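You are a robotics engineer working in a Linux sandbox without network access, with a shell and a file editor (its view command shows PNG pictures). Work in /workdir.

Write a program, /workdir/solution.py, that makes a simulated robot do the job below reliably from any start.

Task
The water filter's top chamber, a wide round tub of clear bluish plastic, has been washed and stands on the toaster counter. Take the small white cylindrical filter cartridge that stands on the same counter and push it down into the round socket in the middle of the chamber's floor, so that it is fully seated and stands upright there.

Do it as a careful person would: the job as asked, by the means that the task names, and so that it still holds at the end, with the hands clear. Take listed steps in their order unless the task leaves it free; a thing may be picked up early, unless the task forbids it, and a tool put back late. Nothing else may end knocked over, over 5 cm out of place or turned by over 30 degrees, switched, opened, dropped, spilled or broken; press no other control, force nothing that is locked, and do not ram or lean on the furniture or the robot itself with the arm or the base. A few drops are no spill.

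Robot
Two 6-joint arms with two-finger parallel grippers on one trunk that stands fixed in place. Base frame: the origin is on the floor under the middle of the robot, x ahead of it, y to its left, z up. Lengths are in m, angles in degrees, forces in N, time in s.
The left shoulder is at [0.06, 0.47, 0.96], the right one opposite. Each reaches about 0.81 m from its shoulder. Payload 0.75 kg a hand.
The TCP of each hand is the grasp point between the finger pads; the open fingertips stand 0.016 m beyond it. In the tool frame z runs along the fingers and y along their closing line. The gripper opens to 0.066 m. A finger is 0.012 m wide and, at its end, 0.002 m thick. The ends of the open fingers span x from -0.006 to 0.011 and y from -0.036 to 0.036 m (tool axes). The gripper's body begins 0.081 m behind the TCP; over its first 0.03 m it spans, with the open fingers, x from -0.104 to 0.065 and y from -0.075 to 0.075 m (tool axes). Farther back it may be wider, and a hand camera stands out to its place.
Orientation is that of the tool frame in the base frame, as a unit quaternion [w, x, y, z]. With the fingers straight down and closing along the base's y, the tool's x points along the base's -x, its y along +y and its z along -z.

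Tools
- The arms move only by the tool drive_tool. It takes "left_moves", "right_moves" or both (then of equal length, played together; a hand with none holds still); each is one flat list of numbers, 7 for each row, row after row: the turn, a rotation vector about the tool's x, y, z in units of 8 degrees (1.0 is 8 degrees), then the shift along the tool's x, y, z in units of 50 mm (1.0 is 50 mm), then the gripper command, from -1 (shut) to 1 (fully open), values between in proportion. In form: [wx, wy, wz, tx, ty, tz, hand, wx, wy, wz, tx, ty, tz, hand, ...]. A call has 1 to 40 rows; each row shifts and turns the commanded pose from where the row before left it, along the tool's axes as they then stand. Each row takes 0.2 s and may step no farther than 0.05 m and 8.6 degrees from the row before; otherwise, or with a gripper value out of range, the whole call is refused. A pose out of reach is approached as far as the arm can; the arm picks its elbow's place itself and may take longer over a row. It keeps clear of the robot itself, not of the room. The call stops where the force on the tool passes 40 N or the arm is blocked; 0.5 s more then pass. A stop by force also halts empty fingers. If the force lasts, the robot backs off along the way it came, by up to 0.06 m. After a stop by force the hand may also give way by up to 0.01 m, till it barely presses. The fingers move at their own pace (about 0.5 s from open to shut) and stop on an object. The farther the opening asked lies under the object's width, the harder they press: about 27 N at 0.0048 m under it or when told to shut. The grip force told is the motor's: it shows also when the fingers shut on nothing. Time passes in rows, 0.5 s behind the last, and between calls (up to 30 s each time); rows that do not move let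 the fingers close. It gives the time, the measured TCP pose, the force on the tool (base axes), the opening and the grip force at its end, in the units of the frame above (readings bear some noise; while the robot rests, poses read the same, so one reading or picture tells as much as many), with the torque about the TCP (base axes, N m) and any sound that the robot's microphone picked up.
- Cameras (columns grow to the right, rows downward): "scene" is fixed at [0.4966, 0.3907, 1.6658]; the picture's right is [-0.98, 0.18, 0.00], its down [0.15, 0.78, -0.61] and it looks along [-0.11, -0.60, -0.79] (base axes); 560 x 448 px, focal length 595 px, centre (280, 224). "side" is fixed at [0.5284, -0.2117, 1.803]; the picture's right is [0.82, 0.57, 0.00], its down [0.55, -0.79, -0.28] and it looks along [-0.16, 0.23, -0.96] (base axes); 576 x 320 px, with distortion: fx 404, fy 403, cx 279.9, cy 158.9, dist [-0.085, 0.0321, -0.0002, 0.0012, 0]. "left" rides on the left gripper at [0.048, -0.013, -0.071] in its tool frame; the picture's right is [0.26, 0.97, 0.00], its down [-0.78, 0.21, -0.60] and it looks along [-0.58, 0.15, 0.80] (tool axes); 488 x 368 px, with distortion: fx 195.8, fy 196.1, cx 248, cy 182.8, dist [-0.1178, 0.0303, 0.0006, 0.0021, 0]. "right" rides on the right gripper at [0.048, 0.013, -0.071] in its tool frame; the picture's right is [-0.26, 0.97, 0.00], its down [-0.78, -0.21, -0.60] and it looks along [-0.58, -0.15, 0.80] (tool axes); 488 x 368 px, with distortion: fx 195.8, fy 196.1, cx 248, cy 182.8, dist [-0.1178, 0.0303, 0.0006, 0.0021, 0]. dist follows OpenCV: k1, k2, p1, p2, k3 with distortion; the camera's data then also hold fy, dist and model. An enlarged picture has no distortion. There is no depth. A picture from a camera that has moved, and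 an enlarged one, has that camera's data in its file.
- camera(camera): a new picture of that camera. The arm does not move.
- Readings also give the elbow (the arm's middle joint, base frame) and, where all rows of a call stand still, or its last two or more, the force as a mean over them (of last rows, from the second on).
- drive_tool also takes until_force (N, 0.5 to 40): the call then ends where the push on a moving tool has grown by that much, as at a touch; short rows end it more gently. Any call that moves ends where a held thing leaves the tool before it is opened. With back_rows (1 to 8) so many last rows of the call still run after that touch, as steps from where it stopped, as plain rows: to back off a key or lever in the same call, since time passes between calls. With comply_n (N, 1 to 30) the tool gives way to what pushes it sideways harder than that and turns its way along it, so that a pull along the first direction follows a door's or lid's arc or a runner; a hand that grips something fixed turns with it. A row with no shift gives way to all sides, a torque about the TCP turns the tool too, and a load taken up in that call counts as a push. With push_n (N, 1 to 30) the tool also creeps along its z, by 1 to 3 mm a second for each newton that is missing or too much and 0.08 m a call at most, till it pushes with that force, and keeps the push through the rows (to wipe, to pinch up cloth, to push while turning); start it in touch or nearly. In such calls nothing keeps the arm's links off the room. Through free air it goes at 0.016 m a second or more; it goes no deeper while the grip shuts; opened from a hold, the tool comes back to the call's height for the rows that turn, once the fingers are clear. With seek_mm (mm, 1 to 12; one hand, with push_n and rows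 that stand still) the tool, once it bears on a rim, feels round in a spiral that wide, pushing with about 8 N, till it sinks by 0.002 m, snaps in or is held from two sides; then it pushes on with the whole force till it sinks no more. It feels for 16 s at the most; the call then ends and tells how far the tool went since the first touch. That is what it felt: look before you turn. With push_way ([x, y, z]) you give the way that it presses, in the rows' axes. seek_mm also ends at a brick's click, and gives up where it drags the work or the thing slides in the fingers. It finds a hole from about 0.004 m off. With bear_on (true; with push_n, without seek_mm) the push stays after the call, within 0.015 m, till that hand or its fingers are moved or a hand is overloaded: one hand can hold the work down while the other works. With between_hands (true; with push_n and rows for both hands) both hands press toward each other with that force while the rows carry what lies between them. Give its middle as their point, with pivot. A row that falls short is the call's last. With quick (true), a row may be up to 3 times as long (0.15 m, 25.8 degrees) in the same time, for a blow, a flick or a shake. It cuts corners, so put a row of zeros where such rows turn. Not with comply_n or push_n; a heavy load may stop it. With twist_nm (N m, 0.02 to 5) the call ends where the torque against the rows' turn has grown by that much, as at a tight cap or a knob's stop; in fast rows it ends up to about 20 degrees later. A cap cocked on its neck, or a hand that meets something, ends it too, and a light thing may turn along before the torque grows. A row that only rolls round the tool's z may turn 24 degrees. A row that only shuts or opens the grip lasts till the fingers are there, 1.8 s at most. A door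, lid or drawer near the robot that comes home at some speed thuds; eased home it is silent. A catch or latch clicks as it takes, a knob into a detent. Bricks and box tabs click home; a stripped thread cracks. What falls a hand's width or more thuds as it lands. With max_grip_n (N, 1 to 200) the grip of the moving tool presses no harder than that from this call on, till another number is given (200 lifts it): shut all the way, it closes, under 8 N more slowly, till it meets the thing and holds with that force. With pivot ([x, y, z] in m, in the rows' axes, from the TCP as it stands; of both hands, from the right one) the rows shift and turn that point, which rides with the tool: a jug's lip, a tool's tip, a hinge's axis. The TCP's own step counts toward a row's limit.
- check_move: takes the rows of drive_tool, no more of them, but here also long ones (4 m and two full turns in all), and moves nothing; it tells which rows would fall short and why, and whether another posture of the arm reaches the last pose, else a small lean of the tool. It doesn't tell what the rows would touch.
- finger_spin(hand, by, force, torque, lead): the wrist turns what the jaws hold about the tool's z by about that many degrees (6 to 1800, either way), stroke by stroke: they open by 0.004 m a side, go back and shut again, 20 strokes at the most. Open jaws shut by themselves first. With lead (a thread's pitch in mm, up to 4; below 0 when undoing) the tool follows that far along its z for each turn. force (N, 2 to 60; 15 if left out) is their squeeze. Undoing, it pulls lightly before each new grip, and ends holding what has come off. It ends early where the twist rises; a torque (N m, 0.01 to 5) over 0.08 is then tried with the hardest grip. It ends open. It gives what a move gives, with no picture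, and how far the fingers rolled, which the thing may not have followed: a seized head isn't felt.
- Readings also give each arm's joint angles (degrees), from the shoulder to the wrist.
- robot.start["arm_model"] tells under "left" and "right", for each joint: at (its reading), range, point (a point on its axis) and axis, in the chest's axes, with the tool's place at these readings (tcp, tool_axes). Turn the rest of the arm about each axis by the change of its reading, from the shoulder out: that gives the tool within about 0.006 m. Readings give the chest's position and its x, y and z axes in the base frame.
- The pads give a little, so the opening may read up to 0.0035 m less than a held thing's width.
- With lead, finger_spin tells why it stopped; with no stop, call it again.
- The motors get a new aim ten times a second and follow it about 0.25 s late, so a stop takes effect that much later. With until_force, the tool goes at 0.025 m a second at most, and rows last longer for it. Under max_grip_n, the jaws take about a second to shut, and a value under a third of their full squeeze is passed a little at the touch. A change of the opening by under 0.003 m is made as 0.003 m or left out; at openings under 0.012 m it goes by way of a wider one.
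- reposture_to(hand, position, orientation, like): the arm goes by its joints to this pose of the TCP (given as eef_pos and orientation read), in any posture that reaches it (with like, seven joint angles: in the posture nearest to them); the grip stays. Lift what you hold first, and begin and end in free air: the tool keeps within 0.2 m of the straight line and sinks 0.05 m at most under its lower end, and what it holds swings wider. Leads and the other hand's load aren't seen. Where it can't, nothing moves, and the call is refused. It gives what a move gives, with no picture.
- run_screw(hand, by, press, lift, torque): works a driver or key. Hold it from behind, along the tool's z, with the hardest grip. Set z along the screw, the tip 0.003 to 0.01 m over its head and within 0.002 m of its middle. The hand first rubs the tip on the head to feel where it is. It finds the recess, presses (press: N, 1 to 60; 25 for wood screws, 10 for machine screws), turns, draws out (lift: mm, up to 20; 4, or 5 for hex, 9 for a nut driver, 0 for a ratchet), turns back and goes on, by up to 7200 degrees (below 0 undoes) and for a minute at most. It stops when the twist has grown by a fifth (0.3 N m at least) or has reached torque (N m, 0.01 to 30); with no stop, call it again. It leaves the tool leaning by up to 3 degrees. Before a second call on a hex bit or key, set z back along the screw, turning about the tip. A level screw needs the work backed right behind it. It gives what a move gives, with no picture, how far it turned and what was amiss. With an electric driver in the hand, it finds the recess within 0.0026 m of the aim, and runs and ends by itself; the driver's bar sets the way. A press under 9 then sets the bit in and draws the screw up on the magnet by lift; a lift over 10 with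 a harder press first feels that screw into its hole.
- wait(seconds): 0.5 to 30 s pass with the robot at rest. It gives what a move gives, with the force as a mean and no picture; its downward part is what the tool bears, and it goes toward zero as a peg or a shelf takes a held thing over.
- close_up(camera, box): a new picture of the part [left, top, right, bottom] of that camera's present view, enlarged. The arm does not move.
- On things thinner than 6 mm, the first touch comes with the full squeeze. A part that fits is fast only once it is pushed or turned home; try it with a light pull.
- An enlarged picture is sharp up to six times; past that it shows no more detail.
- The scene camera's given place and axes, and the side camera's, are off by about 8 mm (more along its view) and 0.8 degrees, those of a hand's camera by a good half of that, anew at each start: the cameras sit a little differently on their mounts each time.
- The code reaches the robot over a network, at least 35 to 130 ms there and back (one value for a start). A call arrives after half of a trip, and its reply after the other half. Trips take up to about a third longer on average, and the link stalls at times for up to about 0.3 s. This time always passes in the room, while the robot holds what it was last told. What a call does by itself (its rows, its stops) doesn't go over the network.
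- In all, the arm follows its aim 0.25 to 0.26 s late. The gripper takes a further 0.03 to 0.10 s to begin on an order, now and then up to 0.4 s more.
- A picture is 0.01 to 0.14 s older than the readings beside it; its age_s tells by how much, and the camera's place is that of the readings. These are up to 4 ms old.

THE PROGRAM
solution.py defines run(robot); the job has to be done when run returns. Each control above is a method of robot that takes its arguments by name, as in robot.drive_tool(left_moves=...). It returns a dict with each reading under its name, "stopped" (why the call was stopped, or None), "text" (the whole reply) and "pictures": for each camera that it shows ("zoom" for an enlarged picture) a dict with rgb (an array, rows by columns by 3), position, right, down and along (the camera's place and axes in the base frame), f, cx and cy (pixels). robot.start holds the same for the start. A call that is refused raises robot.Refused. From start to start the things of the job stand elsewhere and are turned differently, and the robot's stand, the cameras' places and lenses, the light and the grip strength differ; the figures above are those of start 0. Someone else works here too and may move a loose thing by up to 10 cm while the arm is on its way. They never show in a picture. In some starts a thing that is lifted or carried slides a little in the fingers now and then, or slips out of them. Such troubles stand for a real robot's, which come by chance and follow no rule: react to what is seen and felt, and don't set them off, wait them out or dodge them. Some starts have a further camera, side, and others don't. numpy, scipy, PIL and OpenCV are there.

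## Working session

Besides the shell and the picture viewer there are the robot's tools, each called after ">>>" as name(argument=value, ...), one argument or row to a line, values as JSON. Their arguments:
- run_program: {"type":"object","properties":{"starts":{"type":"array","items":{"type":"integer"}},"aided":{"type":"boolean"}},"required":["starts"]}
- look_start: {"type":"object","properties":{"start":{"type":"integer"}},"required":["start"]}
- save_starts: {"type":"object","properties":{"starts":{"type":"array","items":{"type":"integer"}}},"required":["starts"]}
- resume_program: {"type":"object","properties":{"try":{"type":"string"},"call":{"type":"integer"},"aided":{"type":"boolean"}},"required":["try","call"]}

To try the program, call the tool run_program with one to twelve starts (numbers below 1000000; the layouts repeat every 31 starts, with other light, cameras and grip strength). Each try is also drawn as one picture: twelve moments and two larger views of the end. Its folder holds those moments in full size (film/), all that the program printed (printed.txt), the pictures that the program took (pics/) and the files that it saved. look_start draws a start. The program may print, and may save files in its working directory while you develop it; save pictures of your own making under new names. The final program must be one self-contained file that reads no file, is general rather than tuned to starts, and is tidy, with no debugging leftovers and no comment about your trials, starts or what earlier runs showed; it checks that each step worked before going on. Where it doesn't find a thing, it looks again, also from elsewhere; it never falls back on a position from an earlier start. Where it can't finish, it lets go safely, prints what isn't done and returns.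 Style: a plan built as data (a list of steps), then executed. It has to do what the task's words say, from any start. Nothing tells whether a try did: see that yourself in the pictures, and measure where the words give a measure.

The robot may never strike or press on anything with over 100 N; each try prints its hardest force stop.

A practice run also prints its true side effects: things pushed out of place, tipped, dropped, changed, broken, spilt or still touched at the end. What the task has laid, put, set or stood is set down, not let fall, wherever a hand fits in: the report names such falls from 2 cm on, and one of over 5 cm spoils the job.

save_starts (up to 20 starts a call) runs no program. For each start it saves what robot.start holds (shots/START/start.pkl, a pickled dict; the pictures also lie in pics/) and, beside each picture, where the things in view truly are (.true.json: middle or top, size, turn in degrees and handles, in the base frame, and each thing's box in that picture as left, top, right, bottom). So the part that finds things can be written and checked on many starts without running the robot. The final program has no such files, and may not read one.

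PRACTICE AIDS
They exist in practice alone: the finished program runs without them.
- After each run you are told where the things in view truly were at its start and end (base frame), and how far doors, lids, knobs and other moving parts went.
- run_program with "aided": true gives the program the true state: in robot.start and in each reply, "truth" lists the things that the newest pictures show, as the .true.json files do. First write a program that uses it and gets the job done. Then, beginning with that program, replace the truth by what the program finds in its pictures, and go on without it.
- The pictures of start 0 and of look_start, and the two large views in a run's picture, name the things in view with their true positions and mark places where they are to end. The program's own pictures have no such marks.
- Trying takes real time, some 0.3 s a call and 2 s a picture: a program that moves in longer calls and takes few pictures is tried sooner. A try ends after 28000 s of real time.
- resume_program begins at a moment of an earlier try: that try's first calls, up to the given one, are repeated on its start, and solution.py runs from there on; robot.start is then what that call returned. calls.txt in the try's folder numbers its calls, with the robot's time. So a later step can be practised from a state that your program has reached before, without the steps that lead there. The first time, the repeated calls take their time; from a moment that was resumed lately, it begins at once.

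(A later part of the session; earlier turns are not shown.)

```bash
cd /workdir; ls dev; wc -l dev/vis.py dev/act.py; cat dev/build.sh; cat dev/vis.py
```

```text
act.py
act_v1.py
act_v2.py
act_v3.py
act_v4.py
act_v5.py
base.py
bias.py
build.sh
cal.py
collect.py
dbg.py
exp1.py
exp2.py
exp3.py
exp4.py
exp5.py
exp6.py
exp7.py
exp8.py
fr.py
last.py
lg.sh
meas.py
mont.py
prof.py
prof2.py
prof3.py
reach.py
sim.py
sl.py
sum.sh
t1.py
t2.py
t3.py
t4.py
t5.py
t6.py
tf.py
tf2.py
tf3.py
tl.py
tq.py
ts.py
tt.py
tv.py
tw.py
vis.py
vis_v3.py
vis_v4.py
  354 dev/vis.py
  906 dev/act.py
 1260 total
#!/bin/sh
# build.sh [python statements to append before the wrapper]
cd /workdir; { cat dev/vis.py dev/act.py; echo; echo "$1"; cat dev/dbg.py; } > solution.py; python3 -c "import ast;ast.parse(open('solution.py').read())"
import itertools
import re
from collections import namedtuple
from functools import lru_cache, partial

import cv2
import numpy as np
from scipy.spatial.transform import Rotation

UP = np.array([0.0, 0.0, 1.0])

# Cartridge: (radius, height) of its foot, seal, shoulder, knob base and knob top.
PROFILE = np.array([[0.0197, 0.0], [0.0228, 0.0508], [0.0214, 0.0557],
                    [0.0116, 0.0607], [0.0077, 0.075]])
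SEAL = PROFILE[1, 1]
FACETS = 14
# Finger: (x, distance outward from its pad, z) in the tool frame.
FINGER = np.array([[-0.0225, 0.0057, -0.040], [-0.0019, 0.0, 0.0165], [0.0082, 0.0, 0.0165],
                   [0.0082, 0.0012, 0.0165], [0.019, 0.027, -0.040]])


def turn(vector):
    return Rotation.from_rotvec(vector).as_matrix()


def yaw(degrees):
    return turn(np.radians(degrees) * UP)


def stands(axis):
    return axis[2] > 0.7


def unit(v):
    return v / np.maximum(np.linalg.norm(v, axis=-1, keepdims=True), 1e-12)


def circle(radius, height, angles):
    return np.stack(np.broadcast_arrays(radius * np.cos(angles), radius * np.sin(angles), height), -1)


class View:
    """A picture with its camera, and the part of it that the fingers leave free."""

    def __init__(self, picture):
        self.rgb = picture['rgb']
        self.eye = np.array(picture['position'], float)
        self.axes = np.column_stack([picture[k] for k in ('right', 'down', 'along')])
        self.focal = np.array([picture['f'], picture.get('fy', picture['f'])])
        self.middle = np.array([picture['cx'], picture['cy']]) - 0.5
        self.dist = picture.get('dist', np.zeros(5))
        self.log = cv2.GaussianBlur(np.log(self.rgb.astype(np.float32) + 25), (0, 0), 0.9)
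        self.free = np.ones(self.rgb.shape[:2], np.float32)

    def project(self, points):
        local = (points - self.eye) @ self.axes
        x, y = np.moveaxis(local[..., :2] / np.maximum(local[..., 2:], 1e-3), -1, 0)
        k1, k2, p1, p2, k3 = self.dist
        r2 = np.minimum(x * x + y * y, 4)
        scale = 1 + r2 * (k1 + r2 * (k2 + r2 * k3))
        bent = [x * scale + 2 * p1 * x * y + p2 * (r2 + 2 * x * x),
                y * scale + 2 * p2 * x * y + p1 * (r2 + 2 * y * y)]
        return self.middle + self.focal * np.stack(bent, -1)

    def ray(self, pixels):
        lens = np.array([[self.focal[0], 0, self.middle[0]], [0, self.focal[1], self.middle[1]], [0, 0, 1]])
        flat = cv2.undistortPoints(np.reshape(pixels, (-1, 1, 2)).astype(float), lens, np.array(self.dist, float))[:, 0]
        return unit(np.column_stack([flat, np.ones(len(flat))]) @ self.axes.T)


def sample(image, pixels, border=cv2.BORDER_CONSTANT):
    grid = np.clip(pixels, -1e4, 1e4).astype(np.float32).reshape(-1, pixels.shape[-2], 2)
    parts = [cv2.remap(image, grid[i:i + 30000], None, cv2.INTER_LINEAR, borderMode=border)
             for i in range(0, len(grid), 30000)]
    return np.concatenate(parts).reshape(pixels.shape[:-1] + image.shape[2:])


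class Edges:
    """Points on the edges of a model, in its own frame.

    tint is the change of colour from inside to outside, or zero where any change counts."""

    def __init__(self):
        self.parts = []

    def add(self, name, starts, ends, inside, tint=(0, 0, 0), weight=1.0, steps=3):
        share = (np.arange(steps)[:, None, None] + 0.5) / steps
        points = (starts + share * (ends - starts)).reshape(-1, 3)
        count = len(points)
        self.parts.append((points, np.tile(unit(ends - starts), (steps, 1)),
                           np.broadcast_to(inside, (steps, len(starts), 3)).reshape(-1, 3),
                           np.tile(np.array(tint, float), (count, 1)), np.full(count, weight), np.full(count, name)))

    def seen(self, test=None):
        columns = [np.concatenate(column) for column in zip(*self.parts)]
        keep = test(columns[0], columns[5]) if test else slice(None)
        self.points, self.tangent, self.inside, self.tint, self.weight, self.name = (c[keep] for c in columns)
        return self


def cartridge_edges(eye):
    """The edges of the cartridge that show from eye (given in its frame)."""
    angles = np.arange(FACETS) * 2 * np.pi / FACETS
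    rings = [circle(radius, height, angles) for radius, height in PROFILE]
    edges = Edges()
    for level, name, tint, weight in ((0, 'foot', (0, 0, 0), 0.7), (1, 'seal', (1, 0.5, 0), 1.0),
                                      (2, 'shoulder', (0, 0, 0), 0.7), (3, 'neck', (0, 0, 0), 0.5),
                                      (4, 'knob', (0, 0, 0), 1.0)):
        edges.add(name, rings[level], np.roll(rings[level], -1, 0), PROFILE[level, 1] * UP, tint, weight)
    under_seal = circle(PROFILE[2, 0], SEAL - 0.002, angles)
    for low, high in ((rings[0], under_seal), (rings[3], rings[4])):
        facing = np.sum(np.cross(np.roll(low, -1, 0) - low, high - low) * (eye - low), 1) > 0
        outline = facing != np.roll(facing, 1)
        if outline.any():
            edges.add('side', low[outline], high[outline], high[0, 2] * UP, weight=0.7, steps=6)

    def unhidden(points, names):
        path = points[:, None] + np.geomspace(0.002, 0.08, 30)[:, None] * unit(eye - points)[:, None]
        width = np.interp(path[..., 2], [0, 0.049, *PROFILE[1:, 1]], [PROFILE[0, 0], PROFILE[2, 0], *PROFILE[1:, 0]], 0, 0)
        clear = ~(np.hypot(path[..., 0], path[..., 1]) < 0.972 * width).any(1)
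        far_side = np.sum(unit(points[:, :2]) * unit(eye - points)[:, :2], 1) < -0.22 * unit(eye - points)[:, 2]
        return clear & ((names != 'shoulder') | far_side) & ((names != 'seal') | ~far_side)

    return edges.seen(unhidden)


def match_edges(view, edges, place, axes, reach):
    """Looks across each model edge for the picture's edge: its pixel, the normal and a strength."""
    pixels = view.project(place + edges.points @ axes.T)
    along = unit(view.project(place + (edges.points + 1e-4 * edges.tangent) @ axes.T) - pixels)
    normal = along[:, ::-1] * [1, -1]
    normal *= np.where(np.sum(normal * (pixels - view.project(place + edges.inside @ axes.T)), 1) < 0, -1, 1)[:, None]
    steps = np.arange(-int(reach) - 2, int(reach) + 3)
    line = pixels[:, None] + steps[:, None] * normal[:, None]
    colours = np.mean([sample(view.log, line + k * along[:, None], cv2.BORDER_REPLICATE) for k in (-1.5, 0, 1.5)], 0)
    change = (colours[:, 2:] - colours[:, :-2]) / 2
    signed = np.einsum('nsc,nc->ns', change, unit(edges.tint))
    response = np.where(edges.tint.any(1)[:, None], np.maximum(signed, 0), np.linalg.norm(change, axis=2))
    free = sample(view.free, line) > 0.99
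    left, mid, right = response[:, :-2], response[:, 1:-1], response[:, 2:]
    peak = (mid >= left) & (mid > right) & free[:, 2:-2]
    best = np.argmax(peak * np.sqrt(mid) * np.exp(-0.5 * (steps[2:-2] / reach) ** 2), 1)
    left, mid, right, peak = (a[np.arange(len(best)), best] for a in (left, mid, right, peak))
    offset = steps[2:-2][best] + 0.5 * (left - right) / np.minimum(left - 2 * mid + right, -1e-9) * peak
    shown = free[:, len(steps) // 2]
    return pixels + offset[:, None] * normal, normal, mid * peak * shown, shown


class Fit:
    """The pose of a model that best lays its edges on those of a picture.

    spread is how far the pose may be from the guess: three lengths and three angles (degrees) about pivot."""

    def __init__(self, view, model, place, axes, spread, reaches, pivot=np.zeros(3)):
        spread = np.r_[spread[:3], np.radians(spread[3:])]
        centre = place + axes @ pivot

        def posed(x):
            turned = turn(x[3:] * spread[3:]) @ axes
            return centre + x[:3] * spread[:3] - turned @ pivot, turned

        def misfit(x):
            place, axes = posed(x)
            return np.sum((view.project(place + edges.points @ axes.T) - found) * normal, 1)

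        x = np.zeros(6)
        for reach in reaches:
            self.place, self.axes = posed(x)
            edges = model((view.eye - self.place) @ self.axes)
            found, normal, strength, shown = match_edges(view, edges, self.place, self.axes, reach)
            trust = edges.weight * np.minimum(strength / 0.03, 1)
            for _ in range(4):
                error = misfit(x)
                slope = np.column_stack([(misfit(x + 1e-3 * e) - error) / 1e-3 for e in np.eye(6)])
                weight = trust / (1 + (error / (0.35 * reach)) ** 2) / (0.5 * reach) ** 2
                x -= np.linalg.solve((slope.T * weight) @ slope + np.eye(6), (slope.T * weight) @ error + x)
        self.place, self.axes = posed(x)
        self.up = self.axes[:, 2]
        self.names = edges.name[shown]
        self.hits = ((np.abs(misfit(x)) < 0.6 * reaches[-1]) & (strength > 0.012))[shown]
        self.debug = (edges, found, normal, strength, shown, misfit(x))

    def share(self, *names):
        """The share of the named edges' visible points that lie on an edge of the picture."""
        chosen = np.isin(self.names, names) if names else np.ones(len(self.names), bool)
        return self.hits[chosen].sum() / max(chosen.sum(), 10)


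def seal_image(view, width):
    """Bright where a thin dark blue line of about that width (px) runs."""
    size = 2 * int(np.ceil(width + 1.5)) + 1
    kernel = cv2.getStructuringElement(cv2.MORPH_ELLIPSE, (size, size))
    blue = cv2.morphologyEx(view.log[..., 2] - view.log[..., 0], cv2.MORPH_TOPHAT, kernel)
    dark = cv2.morphologyEx(view.log[..., 0], cv2.MORPH_BLACKHAT, kernel)
    return np.sqrt(np.clip(np.minimum(2 * blue, dark) - 0.05, 0, 0.5)) * view.free


def seal_guesses(view, middles, directions, count):
    """The middles and axes, of those given, that best fit the cartridge's blue seal."""
    scale = view.focal[0] / np.median(np.linalg.norm(middles - view.eye, axis=1))
    image = cv2.GaussianBlur(seal_image(view, 0.003 * scale), (0, 0), 0.0007 * scale)
    nearby = sample(cv2.blur(image, (int(0.05 * scale),) * 2), view.project(middles[:, None]))[:, 0]
    middles = middles[np.argsort(-nearby)[:25000]]
    scores = []
    for axis in directions:
        axes = tipping(UP, axis)
        bearing = np.arctan2(*((view.eye - middles) @ axes)[:, 1::-1].T)
        ring = circle(1, 0, bearing[:, None] + np.radians(np.linspace(-85, 85, 18))) @ axes.T
        nearer = (0.002 if stands(axis) else 0.006) * np.sign((view.eye - middles) @ axis)[:, None, None] * axis
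        on, within, beyond = (sample(image, view.project(middles[:, None] + radius * ring + along * nearer))
                              for radius, along in ((0.022, 0), (0.016, 1), (0.029, -1)))
        scores.append(np.mean(on - 0.5 * (within + beyond), 1))
    scores, guesses = np.array(scores), []
    for _ in range(count):
        direction, best = np.unravel_index(np.argmax(scores), scores.shape)
        guesses.append((middles[best], directions[direction]))
        scores[:, np.linalg.norm(middles - middles[best], axis=1) < 0.03] = -1
    return guesses


def grid(middle, spans, steps):
    lines = [np.arange(-round(s / d), round(s / d) + 1) * d for s, d in zip(spans, steps)]
    return middle + np.stack(np.meshgrid(*lines), -1).reshape(-1, 3)


def tipping(start, end):
    """The least turn that takes the direction start to end."""
    return turn(unit(np.cross(start, end)) * np.arccos(np.clip(start @ end, -1, 1)))


def fit_cartridge(view, guesses, tilt=5.0):
    """The best fit from these guesses (foot, axis)."""
    def refine(place, axes):
        scale = view.focal[0] / np.linalg.norm(place + SEAL * axes[:, 2] - view.eye)
        reaches = np.maximum(scale * np.array([0.003, 0.002, 0.0012, 0.0008, 0.0005]), 2)
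        return Fit(view, cartridge_edges, place, axes, [0.01, 0.01, 0.01, tilt, tilt, 15], reaches, SEAL * UP)

    best = max((refine(place, tipping(UP, up)) for place, up in guesses), key=Fit.share)
    spins = np.arange(3) * 2 * np.pi / FACETS / 3
    return max([best] + [refine(best.place, best.axes @ turn(spin * UP)) for spin in spins], key=Fit.share)


def match_cartridge(view, seal, axis, span, depth):
    """The cartridge, standing or lying as the axis does, with its seal within span and depth of a place."""
    directions = [axis] if stands(axis) else [yaw(angle) @ axis for angle in range(-24, 25, 6)]
    guesses = [(seal, axis)]
    for level in np.arange(-depth, depth + 1e-6, 0.008):
        (middle, direction), = seal_guesses(view, grid(seal + level * UP, [span, span, 0], [0.0015] * 3), directions, 1)
        guesses += [(middle, yaw(angle) @ direction) for angle in ((0,) if stands(axis) else (0, 180))]
    fit = fit_cartridge(view, [(middle - SEAL * direction, direction) for middle, direction in guesses])
    body = view.project(fit.place + np.linspace(0.005, 0.065, 13)[:, None] * fit.up)
    shades = sample(view.rgb, body).min(1)[sample(view.free, body) > 0.99]
    white = len(shades) and np.median(shades) > 75
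    sure = fit.share() > (0.65 if white else 0.8) and fit.share() + 0.5 * fit.share('seal') > 0.95
    return fit if sure and abs(np.arccos(fit.up[2]) - np.arccos(axis[2])) < np.radians(12) else None


def finger_corners(opening, side):
    return FINGER * [1, side, 1] + [0, side * opening / 2, 0]


def finger_edges(opening):
    """The outline of both fingers as the hand's camera sees it, in the tool frame."""
    edges = Edges()
    for side in (-1, 1):
        corners = finger_corners(opening, side)
        inside = np.array([0.003, side * (opening / 2 + 0.001), 0.0])
        for start, end, steps in ((1, 0, 24), (1, 2, 8), (3, 4, 24)):
            edges.add('finger', corners[[start]], corners[[end]], inside, (1, 1, 1), steps=steps)
    return edges.seen()


def fit_fingers(view, place, axes, opening):
    """The tool's pose as the picture shows it, near the pose that was read."""
    edges = finger_edges(opening)
    scale = view.focal[0] / 0.1
    sight = tipping(UP, unit(place - view.eye))
    shifts = place + grid(np.zeros(3), [0.014, 0.014, 0.03], [0.0012, 0.0012, 0.002]) @ sight.T
    bright = cv2.GaussianBlur(np.minimum(view.log.mean(2), np.log(130)), (0, 0), 0.0005 * scale)
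    across = unit(np.cross(edges.tangent, edges.points - (view.eye - place) @ axes))
    across *= np.sign(np.sum(across * (edges.points - edges.inside), 1))[:, None]
    outside, inside = (sample(bright, view.project(shifts[:, None] + (edges.points + k * across) @ axes.T), cv2.BORDER_REPLICATE)
                       for k in (0.0012, -0.0012))
    guess = shifts[np.argmax(np.mean(outside - inside, 1))]
    return Fit(view, lambda eye: edges, guess, axes, [0.005] * 3 + [0.6] * 3,
               np.maximum(scale * np.array([0.002, 0.001, 0.0005]), 2), (view.eye - guess) @ axes)


# Chamber: (radius, height) of its base, floor, socket (inside and outside) and rim.
TUB = {'base': (0.0945, 0.0), 'floor': (0.0918, 0.001), 'bore': (0.0254, 0.021), 'socket': (0.029, 0.021),
       'rim': (0.096, 0.090)}


def hide(view, corners):
    """Marks the convex hull of the corners as covered."""
    outline = cv2.convexHull(np.clip(view.project(corners), -5e3, 5e3).astype(np.int32))
    cv2.fillConvexPoly(view.free, outline, 0)
    cv2.polylines(view.free, [outline], True, 0, 5)


def hide_fingers(view, place, axes, opening):
    for side in (-1, 1):
        corners = finger_corners(opening, side)
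        root = np.array([[-0.031, 0.008, -0.062], [0.020, 0.037, -0.062], [0.024, 0.007, -0.040], [0.024, 0.029, -0.040],
                         [-0.031, 0.008, -0.08], [0.005, 0.037, -0.08]])
        root = root * [1, side, 1] + [0, side * opening / 2, 0]
        hide(view, place + np.vstack([corners, root[:2]]) @ axes.T)
        hide(view, place + root @ axes.T)
    hide(view, place + np.array([[x, y, z] for x, z in ((-0.021, -0.068), (-0.021, -0.09)) for y in (-0.06, 0, 0.06)]) @ axes.T)


def cartridge_corners(foot, axis):
    angles = np.arange(FACETS) * 2 * np.pi / FACETS
    return foot + np.vstack([circle(radius, height, angles) for radius, height in PROFILE]) @ tipping(UP, axis).T


def tub_edges(eye):
    """The edges of the chamber that show from eye (given in its frame)."""
    angles = np.arange(96) * 2 * np.pi / 96
    edges = Edges()
    for name, tint, weight, every in (('rim', (-1, 0, 1), 1, 1), ('base', (0, 0, 0), 0.5, 1), ('floor', (0, 0, 0), 1, 1),
                                      ('socket', (-1, -1, -1), 1, 3), ('bore', (1, 1, 1), 1, 3)):
        ring = circle(*TUB[name], angles[::every])
        across = 1e-4 * np.cross(UP, ring)
        edges.add(name, ring - across, ring + across, TUB[name][1] * UP, -np.array(tint) if name == 'rim' else tint, weight, 1)

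    def unhidden(points, names):
        radius, height = TUB['rim']
        beyond = unit(points[:, :2]) @ eye[:2] - radius
        at_rim = points + (eye - points) * ((height - points[:, 2:]) / (eye[2] - points[:, 2:]))
        through_top = np.hypot(*at_rim[:, :2].T) < radius - 0.012
        return np.select([names == 'rim', names == 'base'], [beyond < -0.005, beyond > 0.03], through_top)

    return edges.seen(unhidden)


def tub_guess(view, places):
    """The place (of the base) whose outline best parts blue from not blue, with its score."""
    scale = view.focal[0] / np.median(np.linalg.norm(places - view.eye, axis=1))
    blue = cv2.GaussianBlur(view.log[..., 2] - view.log[..., 0], (0, 0), min(0.002 * scale, 2))
    angles = np.arange(40) * 2 * np.pi / 40
    radius, height = TUB['rim']
    facing = (view.eye - places) @ circle(1, 0, angles).T > radius
    within, beyond = (view.project(places[:, None] + circle(radius * k, height * ~facing, angles)) for k in (0.92, 1.06))
    shown = (sample(view.free, within) > 0.99) & (sample(view.free, beyond) > 0.99)
    step = np.clip(sample(blue, within) - sample(blue, beyond), -0.12, 0.12) * shown
    score = step.sum(1) / np.sqrt(len(angles) * np.maximum(shown.sum(1), 12)) / 0.12
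    return score.max(), places[np.argmax(score)]


def fit_tub(view, place, up=UP, tilt=4.0, reach=0.008):
    scale = view.focal[0] / np.linalg.norm(place + 0.05 * UP - view.eye)
    reaches = np.maximum(scale * np.geomspace(reach, 0.002, 6), 2)
    return Fit(view, tub_edges, place, turn(np.cross(UP, up)), [0.015] * 3 + [tilt, tilt, 1], reaches, TUB['rim'][1] * UP)
```

```bash
cd /workdir; sed -n 1,520p dev/act.py
```

```text
SHOULDER = np.array([0.06, 0.47, 0.96])
WRIST = 0.2                             # from the TCP back to the wrist
STRETCH = 0.577                         # farthest from its shoulder that the wrist works well
EASY_STRETCH, FULL_STRETCH = 0.555, 0.595
WORKTOP = 0.91                          # usual height of a counter, where searches begin
PAD = np.array([0.003, 0.0, 0.005])     # middle of the pads in the tool frame
FINGERS_DOWN = np.diag([1.0, -1.0, -1.0])
SWING = 13.0                            # least angle of the hand off the arm's plane, for the wrist's stops
OPEN, LOOSE, SHUT = 0.066, 0.058, 0.0   # openings of the fingers
SEAT, COLLAR = 0.011, 0.024             # heights of the socket's floor and top over the chamber's base
DEEP_GRIP, SAFE_GRIP, HIGH_GRIP = 0.035, 0.04, 0.05    # heights on the cartridge at which its body is held
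STATIONS = [(0.13, 0.135), (0.07, 0.085), (0.03, 0.058), (0.007, 0.022)]     # (back, up) on the way to a grasp
RAKE = 0.02                             # height of the pads over its axis when they roll it
KNOB = 0.067                            # height at which its knob is held
LYING = np.array([0.999, 0.0, 0.035])   # its axis when it lies
MOST_TILT = 21
FRONT, BACK = 0.125, 0.135              # the counter is taken as free this far before and behind the chamber's middle
LOW, HIGH = 0.022, 0.125                # heights at which it is carried along the counter and over the rim
SIGHT_BIAS = 0.0012                     # seen from within, the chamber seems this much too far ahead
PUSH = 32.0                             # N
MOST_LEAD, MOST_TWIST = 0.045, 10       # how far (m, degrees) the command may stay ahead of the soft arm
ROUNDS, MOST_BUMPS, MOST_DEAD_ENDS = 12, 4, 3

Grasp = namedtuple('Grasp', 'cost axes height')


class Setback(Exception):
    """A step did not work; the job is made safe, looked over and planned anew."""


class DeadEnd(Setback):
    """A setback that will only pass if things change by themselves."""


def excess(vector, limit):
    return unit(vector) * max(np.linalg.norm(vector) - limit, 0)


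def hand_axes(bearing, lean, roll=0.0):
    """Fingers down, then leaning towards the bearing, with the camera on top."""
    return Rotation.from_euler('ZXY', [bearing, roll, -lean], degrees=True).as_matrix() @ FINGERS_DOWN


def heading(way):
    return np.degrees(np.arctan2(way[1], way[0]))


def flat(way):
    return way * [1, 1, 0]


def ahead(axes):
    """The level direction in which the hand leans."""
    return unit(flat(axes[:, 2]))


def leaning(axes, angle, way):
    return turn(np.radians(angle) * np.cross(way, UP)) @ axes


def apart(a, b):
    return np.hypot(*(a - b)[:2])


@lru_cache(maxsize=None)
def hand_outline(opening):
    """Points along the edges of the fingers, the palm, the motor and the camera, in the tool frame."""
    half = opening / 2
    lines = [((-0.003, half + 0.002, 0.016), (-0.027, half + 0.026, -0.048)),
             ((0.009, half + 0.002, 0.016), (0.022, half + 0.028, -0.042)),
             ((-0.020, half + 0.026, -0.048), (-0.020, half + 0.026, -0.081)),
             ((-0.025, 0.052, -0.06), (-0.025, 0.052, -0.09)),
             ((-0.021, 0.0, -0.081), (-0.021, 0.075, -0.081)),
             ((-0.021, 0.075, -0.081), (-0.021, 0.075, -0.105)),
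             ((-0.021, 0.075, -0.081), (0.024, 0.075, -0.081)),
             ((-0.029, 0.0, -0.092), (-0.029, 0.035, -0.092)),
             ((-0.029, 0.025, -0.102), (-0.104, 0.025, -0.102)),
             ((-0.029, 0.0, -0.102), (-0.104, 0.0, -0.102)),
             ((0.035, 0.035, -0.058), (0.07, 0.035, -0.08)),
             ((0.07, 0.0, -0.08), (0.07, 0.035, -0.08))]
    points = np.vstack([np.linspace(a, b, 20) for a, b in lines])
    return np.vstack([points, points * [1, -1, 1]])


def headroom(place, axes, tub, opening):
    """How high over the chamber's rim those parts of the hand are that cross its wall."""
    points = place + hand_outline(opening) @ axes.T - tub
    radius, height = TUB['rim']
    at_wall = np.abs(np.hypot(*points[:, :2].T) - radius + 0.002) < 0.004
    return np.min(points[at_wall, 2] - height, initial=1.0)


def clearance(place, axes, tub):
    """How far the open hand is from the outside of the chamber, and how high over the counter."""
    points = place + hand_outline(OPEN) @ axes.T - tub
    beyond = np.column_stack([np.hypot(*points[:, :2].T), points[:, 2]]) - TUB['rim']
    return np.linalg.norm(np.maximum(beyond, 0), axis=1).min(), points[:, 2].min()


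class Arm:
    """One arm with its camera. Its poses are the readings, levelled by what the camera has seen."""

    def __init__(self, job, side):
        self.job, self.side = job, side
        self.sign = 1 if side == 'left' else -1
        self.shoulder = SHOULDER * [1, self.sign, 1]
        self.goal, self.aim = self.reading()    # the commanded pose
        self.skew = np.eye(3)
        self.mount, self.mount_quality = np.zeros(3), 0.0
        self.grip = OPEN
        self.held = None                # foot and axis of the cartridge in the tool frame
        self.carry = self.aim           # the hand's axes with it, kept steady against the joints' friction
        self.lens = View(job.robot.camera(camera=side)['pictures'][side])
        self.eye, self.gaze = (self.lens.eye - self.place) @ self.axes, self.axes.T @ self.lens.axes

    def reading(self):
        w, x, y, z = self.job.reply[self.side + '_orientation']
        return np.array(self.job.reply[self.side + '_eef_pos']), Rotation.from_quat([x, y, z, w]).as_matrix()

    @property
    def place(self):
        return self.reading()[0]

    @property
    def axes(self):
        return self.skew @ self.reading()[1]

    @property
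    def opening(self):
        return self.job.reply[self.side + '_gripper_width']

    @property
    def holds_knob(self):
        return 0.01 < self.opening < 0.033

    def held_pose(self):
        """The foot and the axis of the held cartridge."""
        foot, axis = self.held
        return self.place + self.axes @ foot, self.axes @ axis

    def held_bottom(self):
        return cartridge_corners(*self.held_pose())[:, 2].min()

    def bearing(self, place):
        return heading(place - self.shoulder)

    def outward(self, place):
        return unit(flat(place - self.shoulder))

    def stance(self, place, lean, swing=SWING):
        """The hand's axes for working at a place, swung towards the arm's own side."""
        return hand_axes(self.bearing(place) + self.sign * swing, lean)

    def angles(self, place, axes):
        """The hand's swing (0 to 360, between the wrist's stops) and its leans to the left and outward."""
        axes = yaw(-self.bearing(place)) @ axes
        tip = tipping(-UP, axes[:, 2])
        left, inward, _ = Rotation.from_matrix(tip).as_rotvec(degrees=True)
        return np.array([self.sign * heading(tip.T @ axes[:, 0]) % 360, left, -inward])

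    def posed(self, place, angles):
        swing, left, outward = angles
        return yaw(self.bearing(place)) @ turn(np.radians([left, -outward, 0])) @ hand_axes(self.sign * swing, 0)

    def wrist(self, place, axes):
        return place - WRIST * self.skew.T @ axes[:, 2] - self.shoulder

    def stretch(self, place, axes):
        return np.linalg.norm(self.wrist(place, axes))

    def drawn_in(self, place, axes):
        """The place, moved level towards the shoulder till it is in easy reach."""
        wrist = self.wrist(place, axes)
        return place - excess(flat(wrist), np.sqrt(EASY_STRETCH ** 2 - wrist[2] ** 2))

    def in_reach(self, place, axes):
        """The pose, leaning as much farther out as the reach demands, and drawn in if that is not enough."""
        for extra in np.arange(0, 12, 0.5):
            leaned = leaning(axes, extra, self.outward(place))
            if self.stretch(place, leaned) < STRETCH:
                return place, leaned
        return self.drawn_in(place, axes), axes

    def least_lean(self, pad, limit=STRETCH):
        """The steepest lean at which the pads reach a place."""
        for lean in range(40, 66):
            axes = self.stance(pad, lean)
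            if self.stretch(pad - axes @ PAD, axes) < limit:
                break
        return lean

    def drive(self, rows, **options):
        """Plays rows of (turn in degrees, shift in m), both in the commanded tool frame."""
        for first in range(0, len(rows), 40):
            moves = [float(x) for turned, shift in rows[first:first + 40]
                     for x in (*turned / 8, *shift / 0.05, 2 * self.grip / OPEN - 1)]
            self.job.reply = self.job.robot.drive_tool(**{self.side + '_moves': moves}, **options)
            if self.job.reply['stopped']:
                self.goal, self.aim = self.reading()
                return self.job.reply['stopped']
            for turned, shift in rows[first:first + 40]:
                self.goal, self.aim = self.goal + self.aim @ shift, self.aim @ turn(np.radians(turned))

    def shift(self, way, count, **options):
        return self.drive([(np.zeros(3), self.aim.T @ way / count)] * count, **options)

    def move(self, place, axes, step=0.03):
        """Commands the way from where the tool is to the pose; the soft joints may stop short of it."""
        start, lead = self.place, self.aim @ self.axes.T
        way = place - start - excess(self.goal - start, MOST_LEAD)
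        unwind = excess(Rotation.from_matrix(self.reading()[1] @ self.aim.T).as_rotvec(), np.radians(MOST_TWIST))
        first, last = self.angles(start, self.axes), self.angles(place, axes)
        last[0] = np.clip(last[0], 2, 358)
        if np.hypot(*last[1:]) > 78:
            raise Setback('the hand would have to lean too far')
        for count in itertools.count(int(np.linalg.norm(way) / step) + 1):
            aims = [self.aim] + [turn(share * unwind) @ lead @ self.posed(start + share * (place - start), first + share * (last - first))
                                 for share in np.arange(1, count + 1) / count]
            turns = Rotation.from_matrix([a.T @ b for a, b in zip(aims, aims[1:])]).as_rotvec(degrees=True)
            if np.linalg.norm(turns, axis=1).max() < min(7, 300 * step):
                break
        rows = [(turned, aim.T @ way / count) for turned, aim in zip(turns, aims)]
        if stopped := self.drive(rows):
            if not self.held:
                self.job.bumps.append((self.place, self.axes))
            raise Setback(f'the {self.side} arm was stopped: {stopped}')

    def settle(self, place, axes, step, within):
        for _ in range(4):
            self.move(place, axes, step)
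            if np.linalg.norm(self.place - place) < within:
                break

        self.grip = opening
        self.shift(np.zeros(3), 2)

    def view(self, around=None, span=0.0):
        """A picture from the hand, enlarged if a place is given, with the fingers masked."""
        place, axes = self.reading()
        if around is None:
            view = View(self.job.robot.camera(camera=self.side)['pictures'][self.side])
        else:
            self.lens.eye, self.lens.axes = place + self.axes @ (self.eye - self.mount), self.axes @ self.gaze
            view = self.job.close_up(self.side, self.lens, around, span)
        view.eye = place + self.skew @ (view.eye - place - axes @ self.mount)
        view.axes = self.skew @ view.axes
        hide_fingers(view, place, self.axes, self.opening)
        return view

    def find_fingers(self):
        """Measures where the camera truly sits, from the open fingertips in its picture."""
        if self.mount_quality < 0.9:
            view = self.view(self.place + 0.008 * self.axes[:, 2], 0.062)
            view.free[:] = 1
            fit = fit_fingers(view, self.place - self.axes @ self.mount, self.axes, self.opening)
            if fit.share() > max(self.mount_quality, 0.6):
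                self.mount, self.mount_quality = self.mount + self.axes.T @ (fit.place - self.place), fit.share()

    def level(self, fit):
        """Takes the fitted thing as standing upright, corrects the readings by it and gives its place."""
        correction = tipping(fit.up, UP)
        self.skew = correction @ self.skew
        return self.place + correction @ (fit.place - self.place)


class Job:
    """What is known of the chamber (tub) and the cartridge, and the steps that a plan is made of."""

    def __init__(self, robot):
        self.robot, self.reply = robot, robot.start
        self.arms = [Arm(self, 'right'), Arm(self, 'left')]
        self.tub = None                         # middle of the chamber's base
        self.foot, self.axis = None, UP         # of the cartridge, while no hand holds it
        self.counter = WORKTOP
        self.owner = None                       # the arm on whose side of the chamber the cartridge was first found
        self.active = None                      # the arm that has the counter to itself
        self.bumps = []                         # poses at which an empty hand was stopped
        self.balks = 0                          # how often a planned grasp proved impossible
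        self.must_fetch = False                 # whether it did so where the cartridge now stands
        self.done = False

    # Looking

    def close_up(self, camera, view, around, span):
        """An enlarged picture that reaches span (m) to either side of a place."""
        size = np.array(view.rgb.shape[1::-1])
        half = size / size[0] * np.clip(view.focal[0] * span / np.linalg.norm(around - view.eye), size[0] / 12, size[0] / 2)
        middle = np.clip(view.project(around), half, size - half)
        box = [int(x) for x in np.r_[middle - half, middle + half]]
        return View(self.robot.close_up(camera=camera, box=box)['pictures']['zoom'])

    def search_tub(self, view, places):
        score, place = tub_guess(view, places)
        fit = fit_tub(view, tub_guess(view, grid(place, [0.012, 0.012, 0.024], [0.003, 0.003, 0.004]))[1])
        return fit if score > 0.3 and fit.share('rim') > 0.7 and fit.share('rim', 'floor', 'base') > 0.55 else None

    def search_cartridge(self, view, places, enlarge):
        """Looks for the cartridge over these places of the counter, first for it standing, then for it lying."""
        pixels = view.project(places + 0.04 * UP)
        in_reach = np.any([np.hypot(*(places - arm.shoulder)[:, :2].T) < 0.82 for arm in self.arms], 0)
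        places = places[(pixels > 0).all(1) & (pixels < view.rgb.shape[1::-1]).all(1) & in_reach]
        if len(places):
            for height, directions in ((SEAL, [UP]), (0.022, [yaw(angle) @ LYING for angle in range(0, 180, 15)])):
                for seal, axis in seal_guesses(view, places + height * UP, directions, 4):
                    if fit := match_cartridge(enlarge(seal, 0.085), seal, axis, 0.03, 0.024):
                        return fit

    def note_cartridge(self, fit):
        self.foot, self.axis = fit.place, UP if stands(fit.up) else yaw(heading(fit.up)) @ LYING

    def look_from_room(self):
        worktop = np.array([0.62, 0.0, WORKTOP])
        for camera in ('scene', 'side'):
            if camera in self.robot.start['pictures'] and (self.tub is None or self.foot is None):
                view = View(self.robot.camera(camera=camera)['pictures'][camera])
                if self.tub is None and (fit := self.search_tub(view, grid(worktop, [0.3, 0.55, 0], [0.008] * 3))):
                    self.tub = np.r_[fit.place[:2], WORKTOP]
                if self.foot is None and (fit := self.search_cartridge(
                        view, grid(worktop, [0.3, 0.55, 0], [0.002] * 3), partial(self.close_up, camera, view))):
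                    self.note_cartridge(fit)
                    self.foot = np.r_[self.foot[:2], WORKTOP + (0 if stands(self.axis) else 0.02)]

    def look_past_arms(self):
        for arm in self.arms:
            self.park(arm)
        self.active = None
        self.look_from_room()

    def look_from_hand(self, arm, sideways):
        spot = np.array([0.6, arm.sign * sideways, WORKTOP])
        self.bring_up(arm)
        self.look_over(arm, spot)
        if self.tub is None:
            self.see_tub(arm, spot, 0.25)
        if self.foot is None:
            self.see_cartridge(arm, spot, UP, 0.3)

    def tub_view(self, arm):
        view = arm.view()
        if arm.held or self.foot is not None:
            hide(view, cartridge_corners(*(arm.held_pose() if arm.held else (self.foot, self.axis))))
        return view

    def see_tub(self, arm, middle, span):
        fit = self.search_tub(self.tub_view(arm), grid(middle, [span, span, 0.012], [0.005, 0.005, 0.012]))
        if fit:
            self.tub = arm.level(fit)
            self.counter = self.tub[2]
        return fit

    def track_tub(self, arm):
        """Measures the chamber anew from just above it or within it."""
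        view = self.tub_view(arm)
        for reach in (0.008, 0.02):
            fit = fit_tub(view, self.tub, tilt=1.5, reach=reach)
            if fit.share() > 0.6:
                self.tub = fit.place - SIGHT_BIAS * ahead(arm.axes)
                return
        raise Setback('the chamber is not where it was seen')

    def see_cartridge(self, arm, foot, axis, span=0.0):
        """Looks closely where the cartridge is thought to be, then within span all round."""
        seal = foot + SEAL * axis
        fit = match_cartridge(arm.view(seal - 0.008 * axis, 0.07), seal, axis, 0.02, 0.016)
        if not fit and span:
            fit = self.search_cartridge(arm.view(), grid(np.r_[foot[:2], self.counter], [span, span, 0], [0.002] * 3), arm.view)
        if fit:
            self.note_cartridge(fit)
        return fit

    def see_held(self, arm, must=True):
        """Checks that the cartridge is still in the fingers and measures how it sits there.

        Fingers that hold it by the knob hide it; their opening then tells where it is."""
        if arm.opening < 0.01:
            arm.held = None
            raise Setback('the cartridge is not in the fingers')
        if arm.holds_knob:
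            foot, axis = arm.held
            arm.held = (PAD - KNOB * axis if (PAD - foot) @ axis < SEAL + 0.008 else foot), axis
            return
        foot, axis = arm.held_pose()
        view = arm.view(foot + PROFILE[2, 1] * axis, 0.045)
        pad = arm.place + arm.axes @ PAD
        turned = [turn(np.radians(angle) * arm.axes[:, 1]) @ axis for angle in range(-36, 37, 6)]
        if stands(axis):
            slid = [(pad - height * a, a) for a in turned for height in np.arange(0.02, 0.06, 0.006)]
        else:
            slid = [(pad - (pad - foot) @ axis * a - sunk * UP, a) for a in turned for sunk in np.arange(0, 0.02, 0.004)]
        fits, off_pads = [], 0.012 if stands(axis) else 0.018
        for guesses, tilt, least in (([(foot, axis)], 3.0, 0.66), (slid, 5.0, 0.72)):
            fit = fit_cartridge(view, guesses, tilt)
            if fit.share() > least and len(fit.hits) > 40 and np.linalg.norm(np.cross(pad - fit.place, fit.up)) < off_pads:
                fits.append(fit)
                if fit.share() > 0.8:
                    break
        if fit := max(fits, key=Fit.share, default=None):
            arm.held = (fit.place - arm.place) @ arm.axes, fit.up @ arm.axes
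        elif must and stands(axis):
            raise Setback('the cartridge is not seen in the fingers')

    def in_socket(self, arm):
        """Whether the held cartridge's foot is within the socket, or well centred in its mouth."""
        foot = arm.held_pose()[0]
        off, height = apart(foot, self.tub), foot[2] - self.tub[2]
        return height < COLLAR - 0.003 and off < 0.007 or height < COLLAR + 0.007 and off < 0.0016

    # Getting about

    def look_over(self, arm, place):
        axes = arm.stance(place, 58)
        arm.move(arm.drawn_in(np.r_[place[:2], self.counter + 0.23] - 0.17 * ahead(axes), axes), axes)

    def park(self, arm):
        if abs(arm.place[1]) < 0.4 or arm.place[0] > 0.42:
            home = np.array([0.29, arm.sign * 0.45, 1.16])
            swing, _, lean = arm.angles(arm.place, arm.axes)
            arm.move(home, arm.posed(home, [np.clip(swing, 25, 335), 0, lean]), 0.04)

    def bring_up(self, arm):
        """Clears the other arm away and turns this hand so that its camera is on top."""
        self.park(self.other_arm(arm))
        self.active = arm
        if arm.angles(arm.place, arm.axes)[0] > 90:
            ready = np.array([0.30, arm.sign * 0.33, 1.17])
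            arm.move(ready, arm.stance(ready, 0, 25), 0.04)
            arm.move(ready + 0.06 * UP, arm.stance(ready, 30, 25))

    def rise(self, arm):
        """Takes the hand straight up until it and its load are over the chamber's rim, and a little back."""
        for height, back in ((0.125, 0.0), (0.185, 0.04)):
            if arm.place[2] < self.counter + height - 0.01:
                place = np.r_[arm.place[:2], self.counter + height] - back * arm.outward(arm.place)
                arm.settle(*arm.in_reach(place, arm.axes), 0.01, 0.012)

    def bring_foot(self, arm, place, step):
        """Moves the held cartridge so that its foot comes to the place, as upright as reach and room allow."""
        foot, axis = arm.held
        upright = tipping(arm.axes @ axis, UP) @ arm.axes
        swing = arm.angles(arm.place, arm.axes)[0]
        upright = min((yaw(arm.bearing(place) + side - heading(upright[:, 2])) @ upright for side in (SWING, -SWING)),
                      key=lambda axes: abs(arm.angles(place, axes)[0] - swing))
        options = []
        for tilt in np.arange(-20, 35, 0.5):
            axes = leaning(upright, tilt, ahead(upright))
            if arm.stretch(place - axes @ foot, axes) < STRETCH:
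                if apart(place, self.tub) < 0.01:
                    lowest = np.r_[place[:2], self.tub[2] + COLLAR - 0.007]
                    lacking = -headroom(lowest - axes @ foot, axes, self.tub, arm.opening) + 0.01 * max(0, -5 - tilt)
                else:
                    lacking = 0.012 - clearance(place - axes @ foot, axes, np.r_[self.tub[:2], self.counter])[1]
                options.append((abs(tilt) + 1000 * max(lacking, 0), axes))
        if not options:
            raise Setback('the place is out of reach')
        axes = min(options, key=lambda option: option[0])[1]
        if (Rotation.from_matrix(arm.carry.T @ axes).magnitude() > np.radians(1.5)
                or arm.stretch(place - arm.carry @ foot, arm.carry) > STRETCH + 0.002):
            arm.carry = axes
        arm.move(place - arm.carry @ foot, arm.carry, step)

    def guide_foot(self, arm, place, step):
        """Moves the foot to a place counted from the chamber's base, and measures both anew."""
        self.bring_foot(arm, self.tub + place, step)
        self.see_held(arm)
        self.track_tub(arm)

    def pad_place(self, height):
        """Where the pads take the cartridge at that height on it."""
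        return self.foot + height * self.axis

    def close_on(self, arm, axes, height):
        """Brings the pads to that height on the cartridge and shuts them."""
        for within in (0.0015, 0.002, 0.002, 0.0025, 0.003, 0.004, 0.005, 0.006):
            before = self.pad_place(height)
            over_shoulder = (within - 0.0015 if height == KNOB else 0) * UP
            arm.move(before + over_shoulder - axes @ PAD, axes, 0.008)
            if not self.see_cartridge(arm, self.foot, self.axis) or apart(self.pad_place(height), before) > 0.01:
                raise Setback('the cartridge moved between the fingers')
            if np.abs(self.pad_place(height) + over_shoulder - arm.place - arm.axes @ PAD).max() < within:
                break
        else:
            raise Setback('the fingers do not come to the cartridge')
        foot, axis = (self.foot - arm.place) @ arm.axes, self.axis @ arm.axes
        foot[1] = -height * axis[1]
        arm.held, arm.carry, self.foot = (foot, axis), axes, None
        arm.set_grip(SHUT)
        self.see_held(arm)

    # Steps

    def survey(self):
        """Finds the chamber and the cartridge, from the room's cameras or else from the hands, and looks closely."""
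        self.foot = None
        looks = [self.look_from_room, self.look_past_arms] + [
            partial(self.look_from_hand, arm, sideways) for arm in self.arms for sideways in (0.1, 0.35, -0.05)]
        for look in looks:
            look()
            if self.tub is not None and self.foot is not None:
                arm = min(self.arms, key=lambda arm: apart(self.foot, arm.shoulder))
                self.sight_tub(arm)
                if self.sight_cartridge(arm):
                    self.owner = self.owner or self.arms[bool(self.foot[1] > self.tub[1])]
                    return
                self.foot = None
        raise DeadEnd('the %s was not found' % ('chamber' if self.tub is None else 'cartridge'))

    def sight_tub(self, arm):
        """Brings this arm's camera over the chamber and measures the chamber by it."""
        self.bring_up(arm)
        self.look_over(arm, self.tub)
        arm.find_fingers()
        if not self.see_tub(arm, self.tub, 0.12):
            self.tub = None
            raise Setback('the chamber is not where it was seen')

    def sight_cartridge(self, arm):
        self.look_over(arm, self.foot)
```

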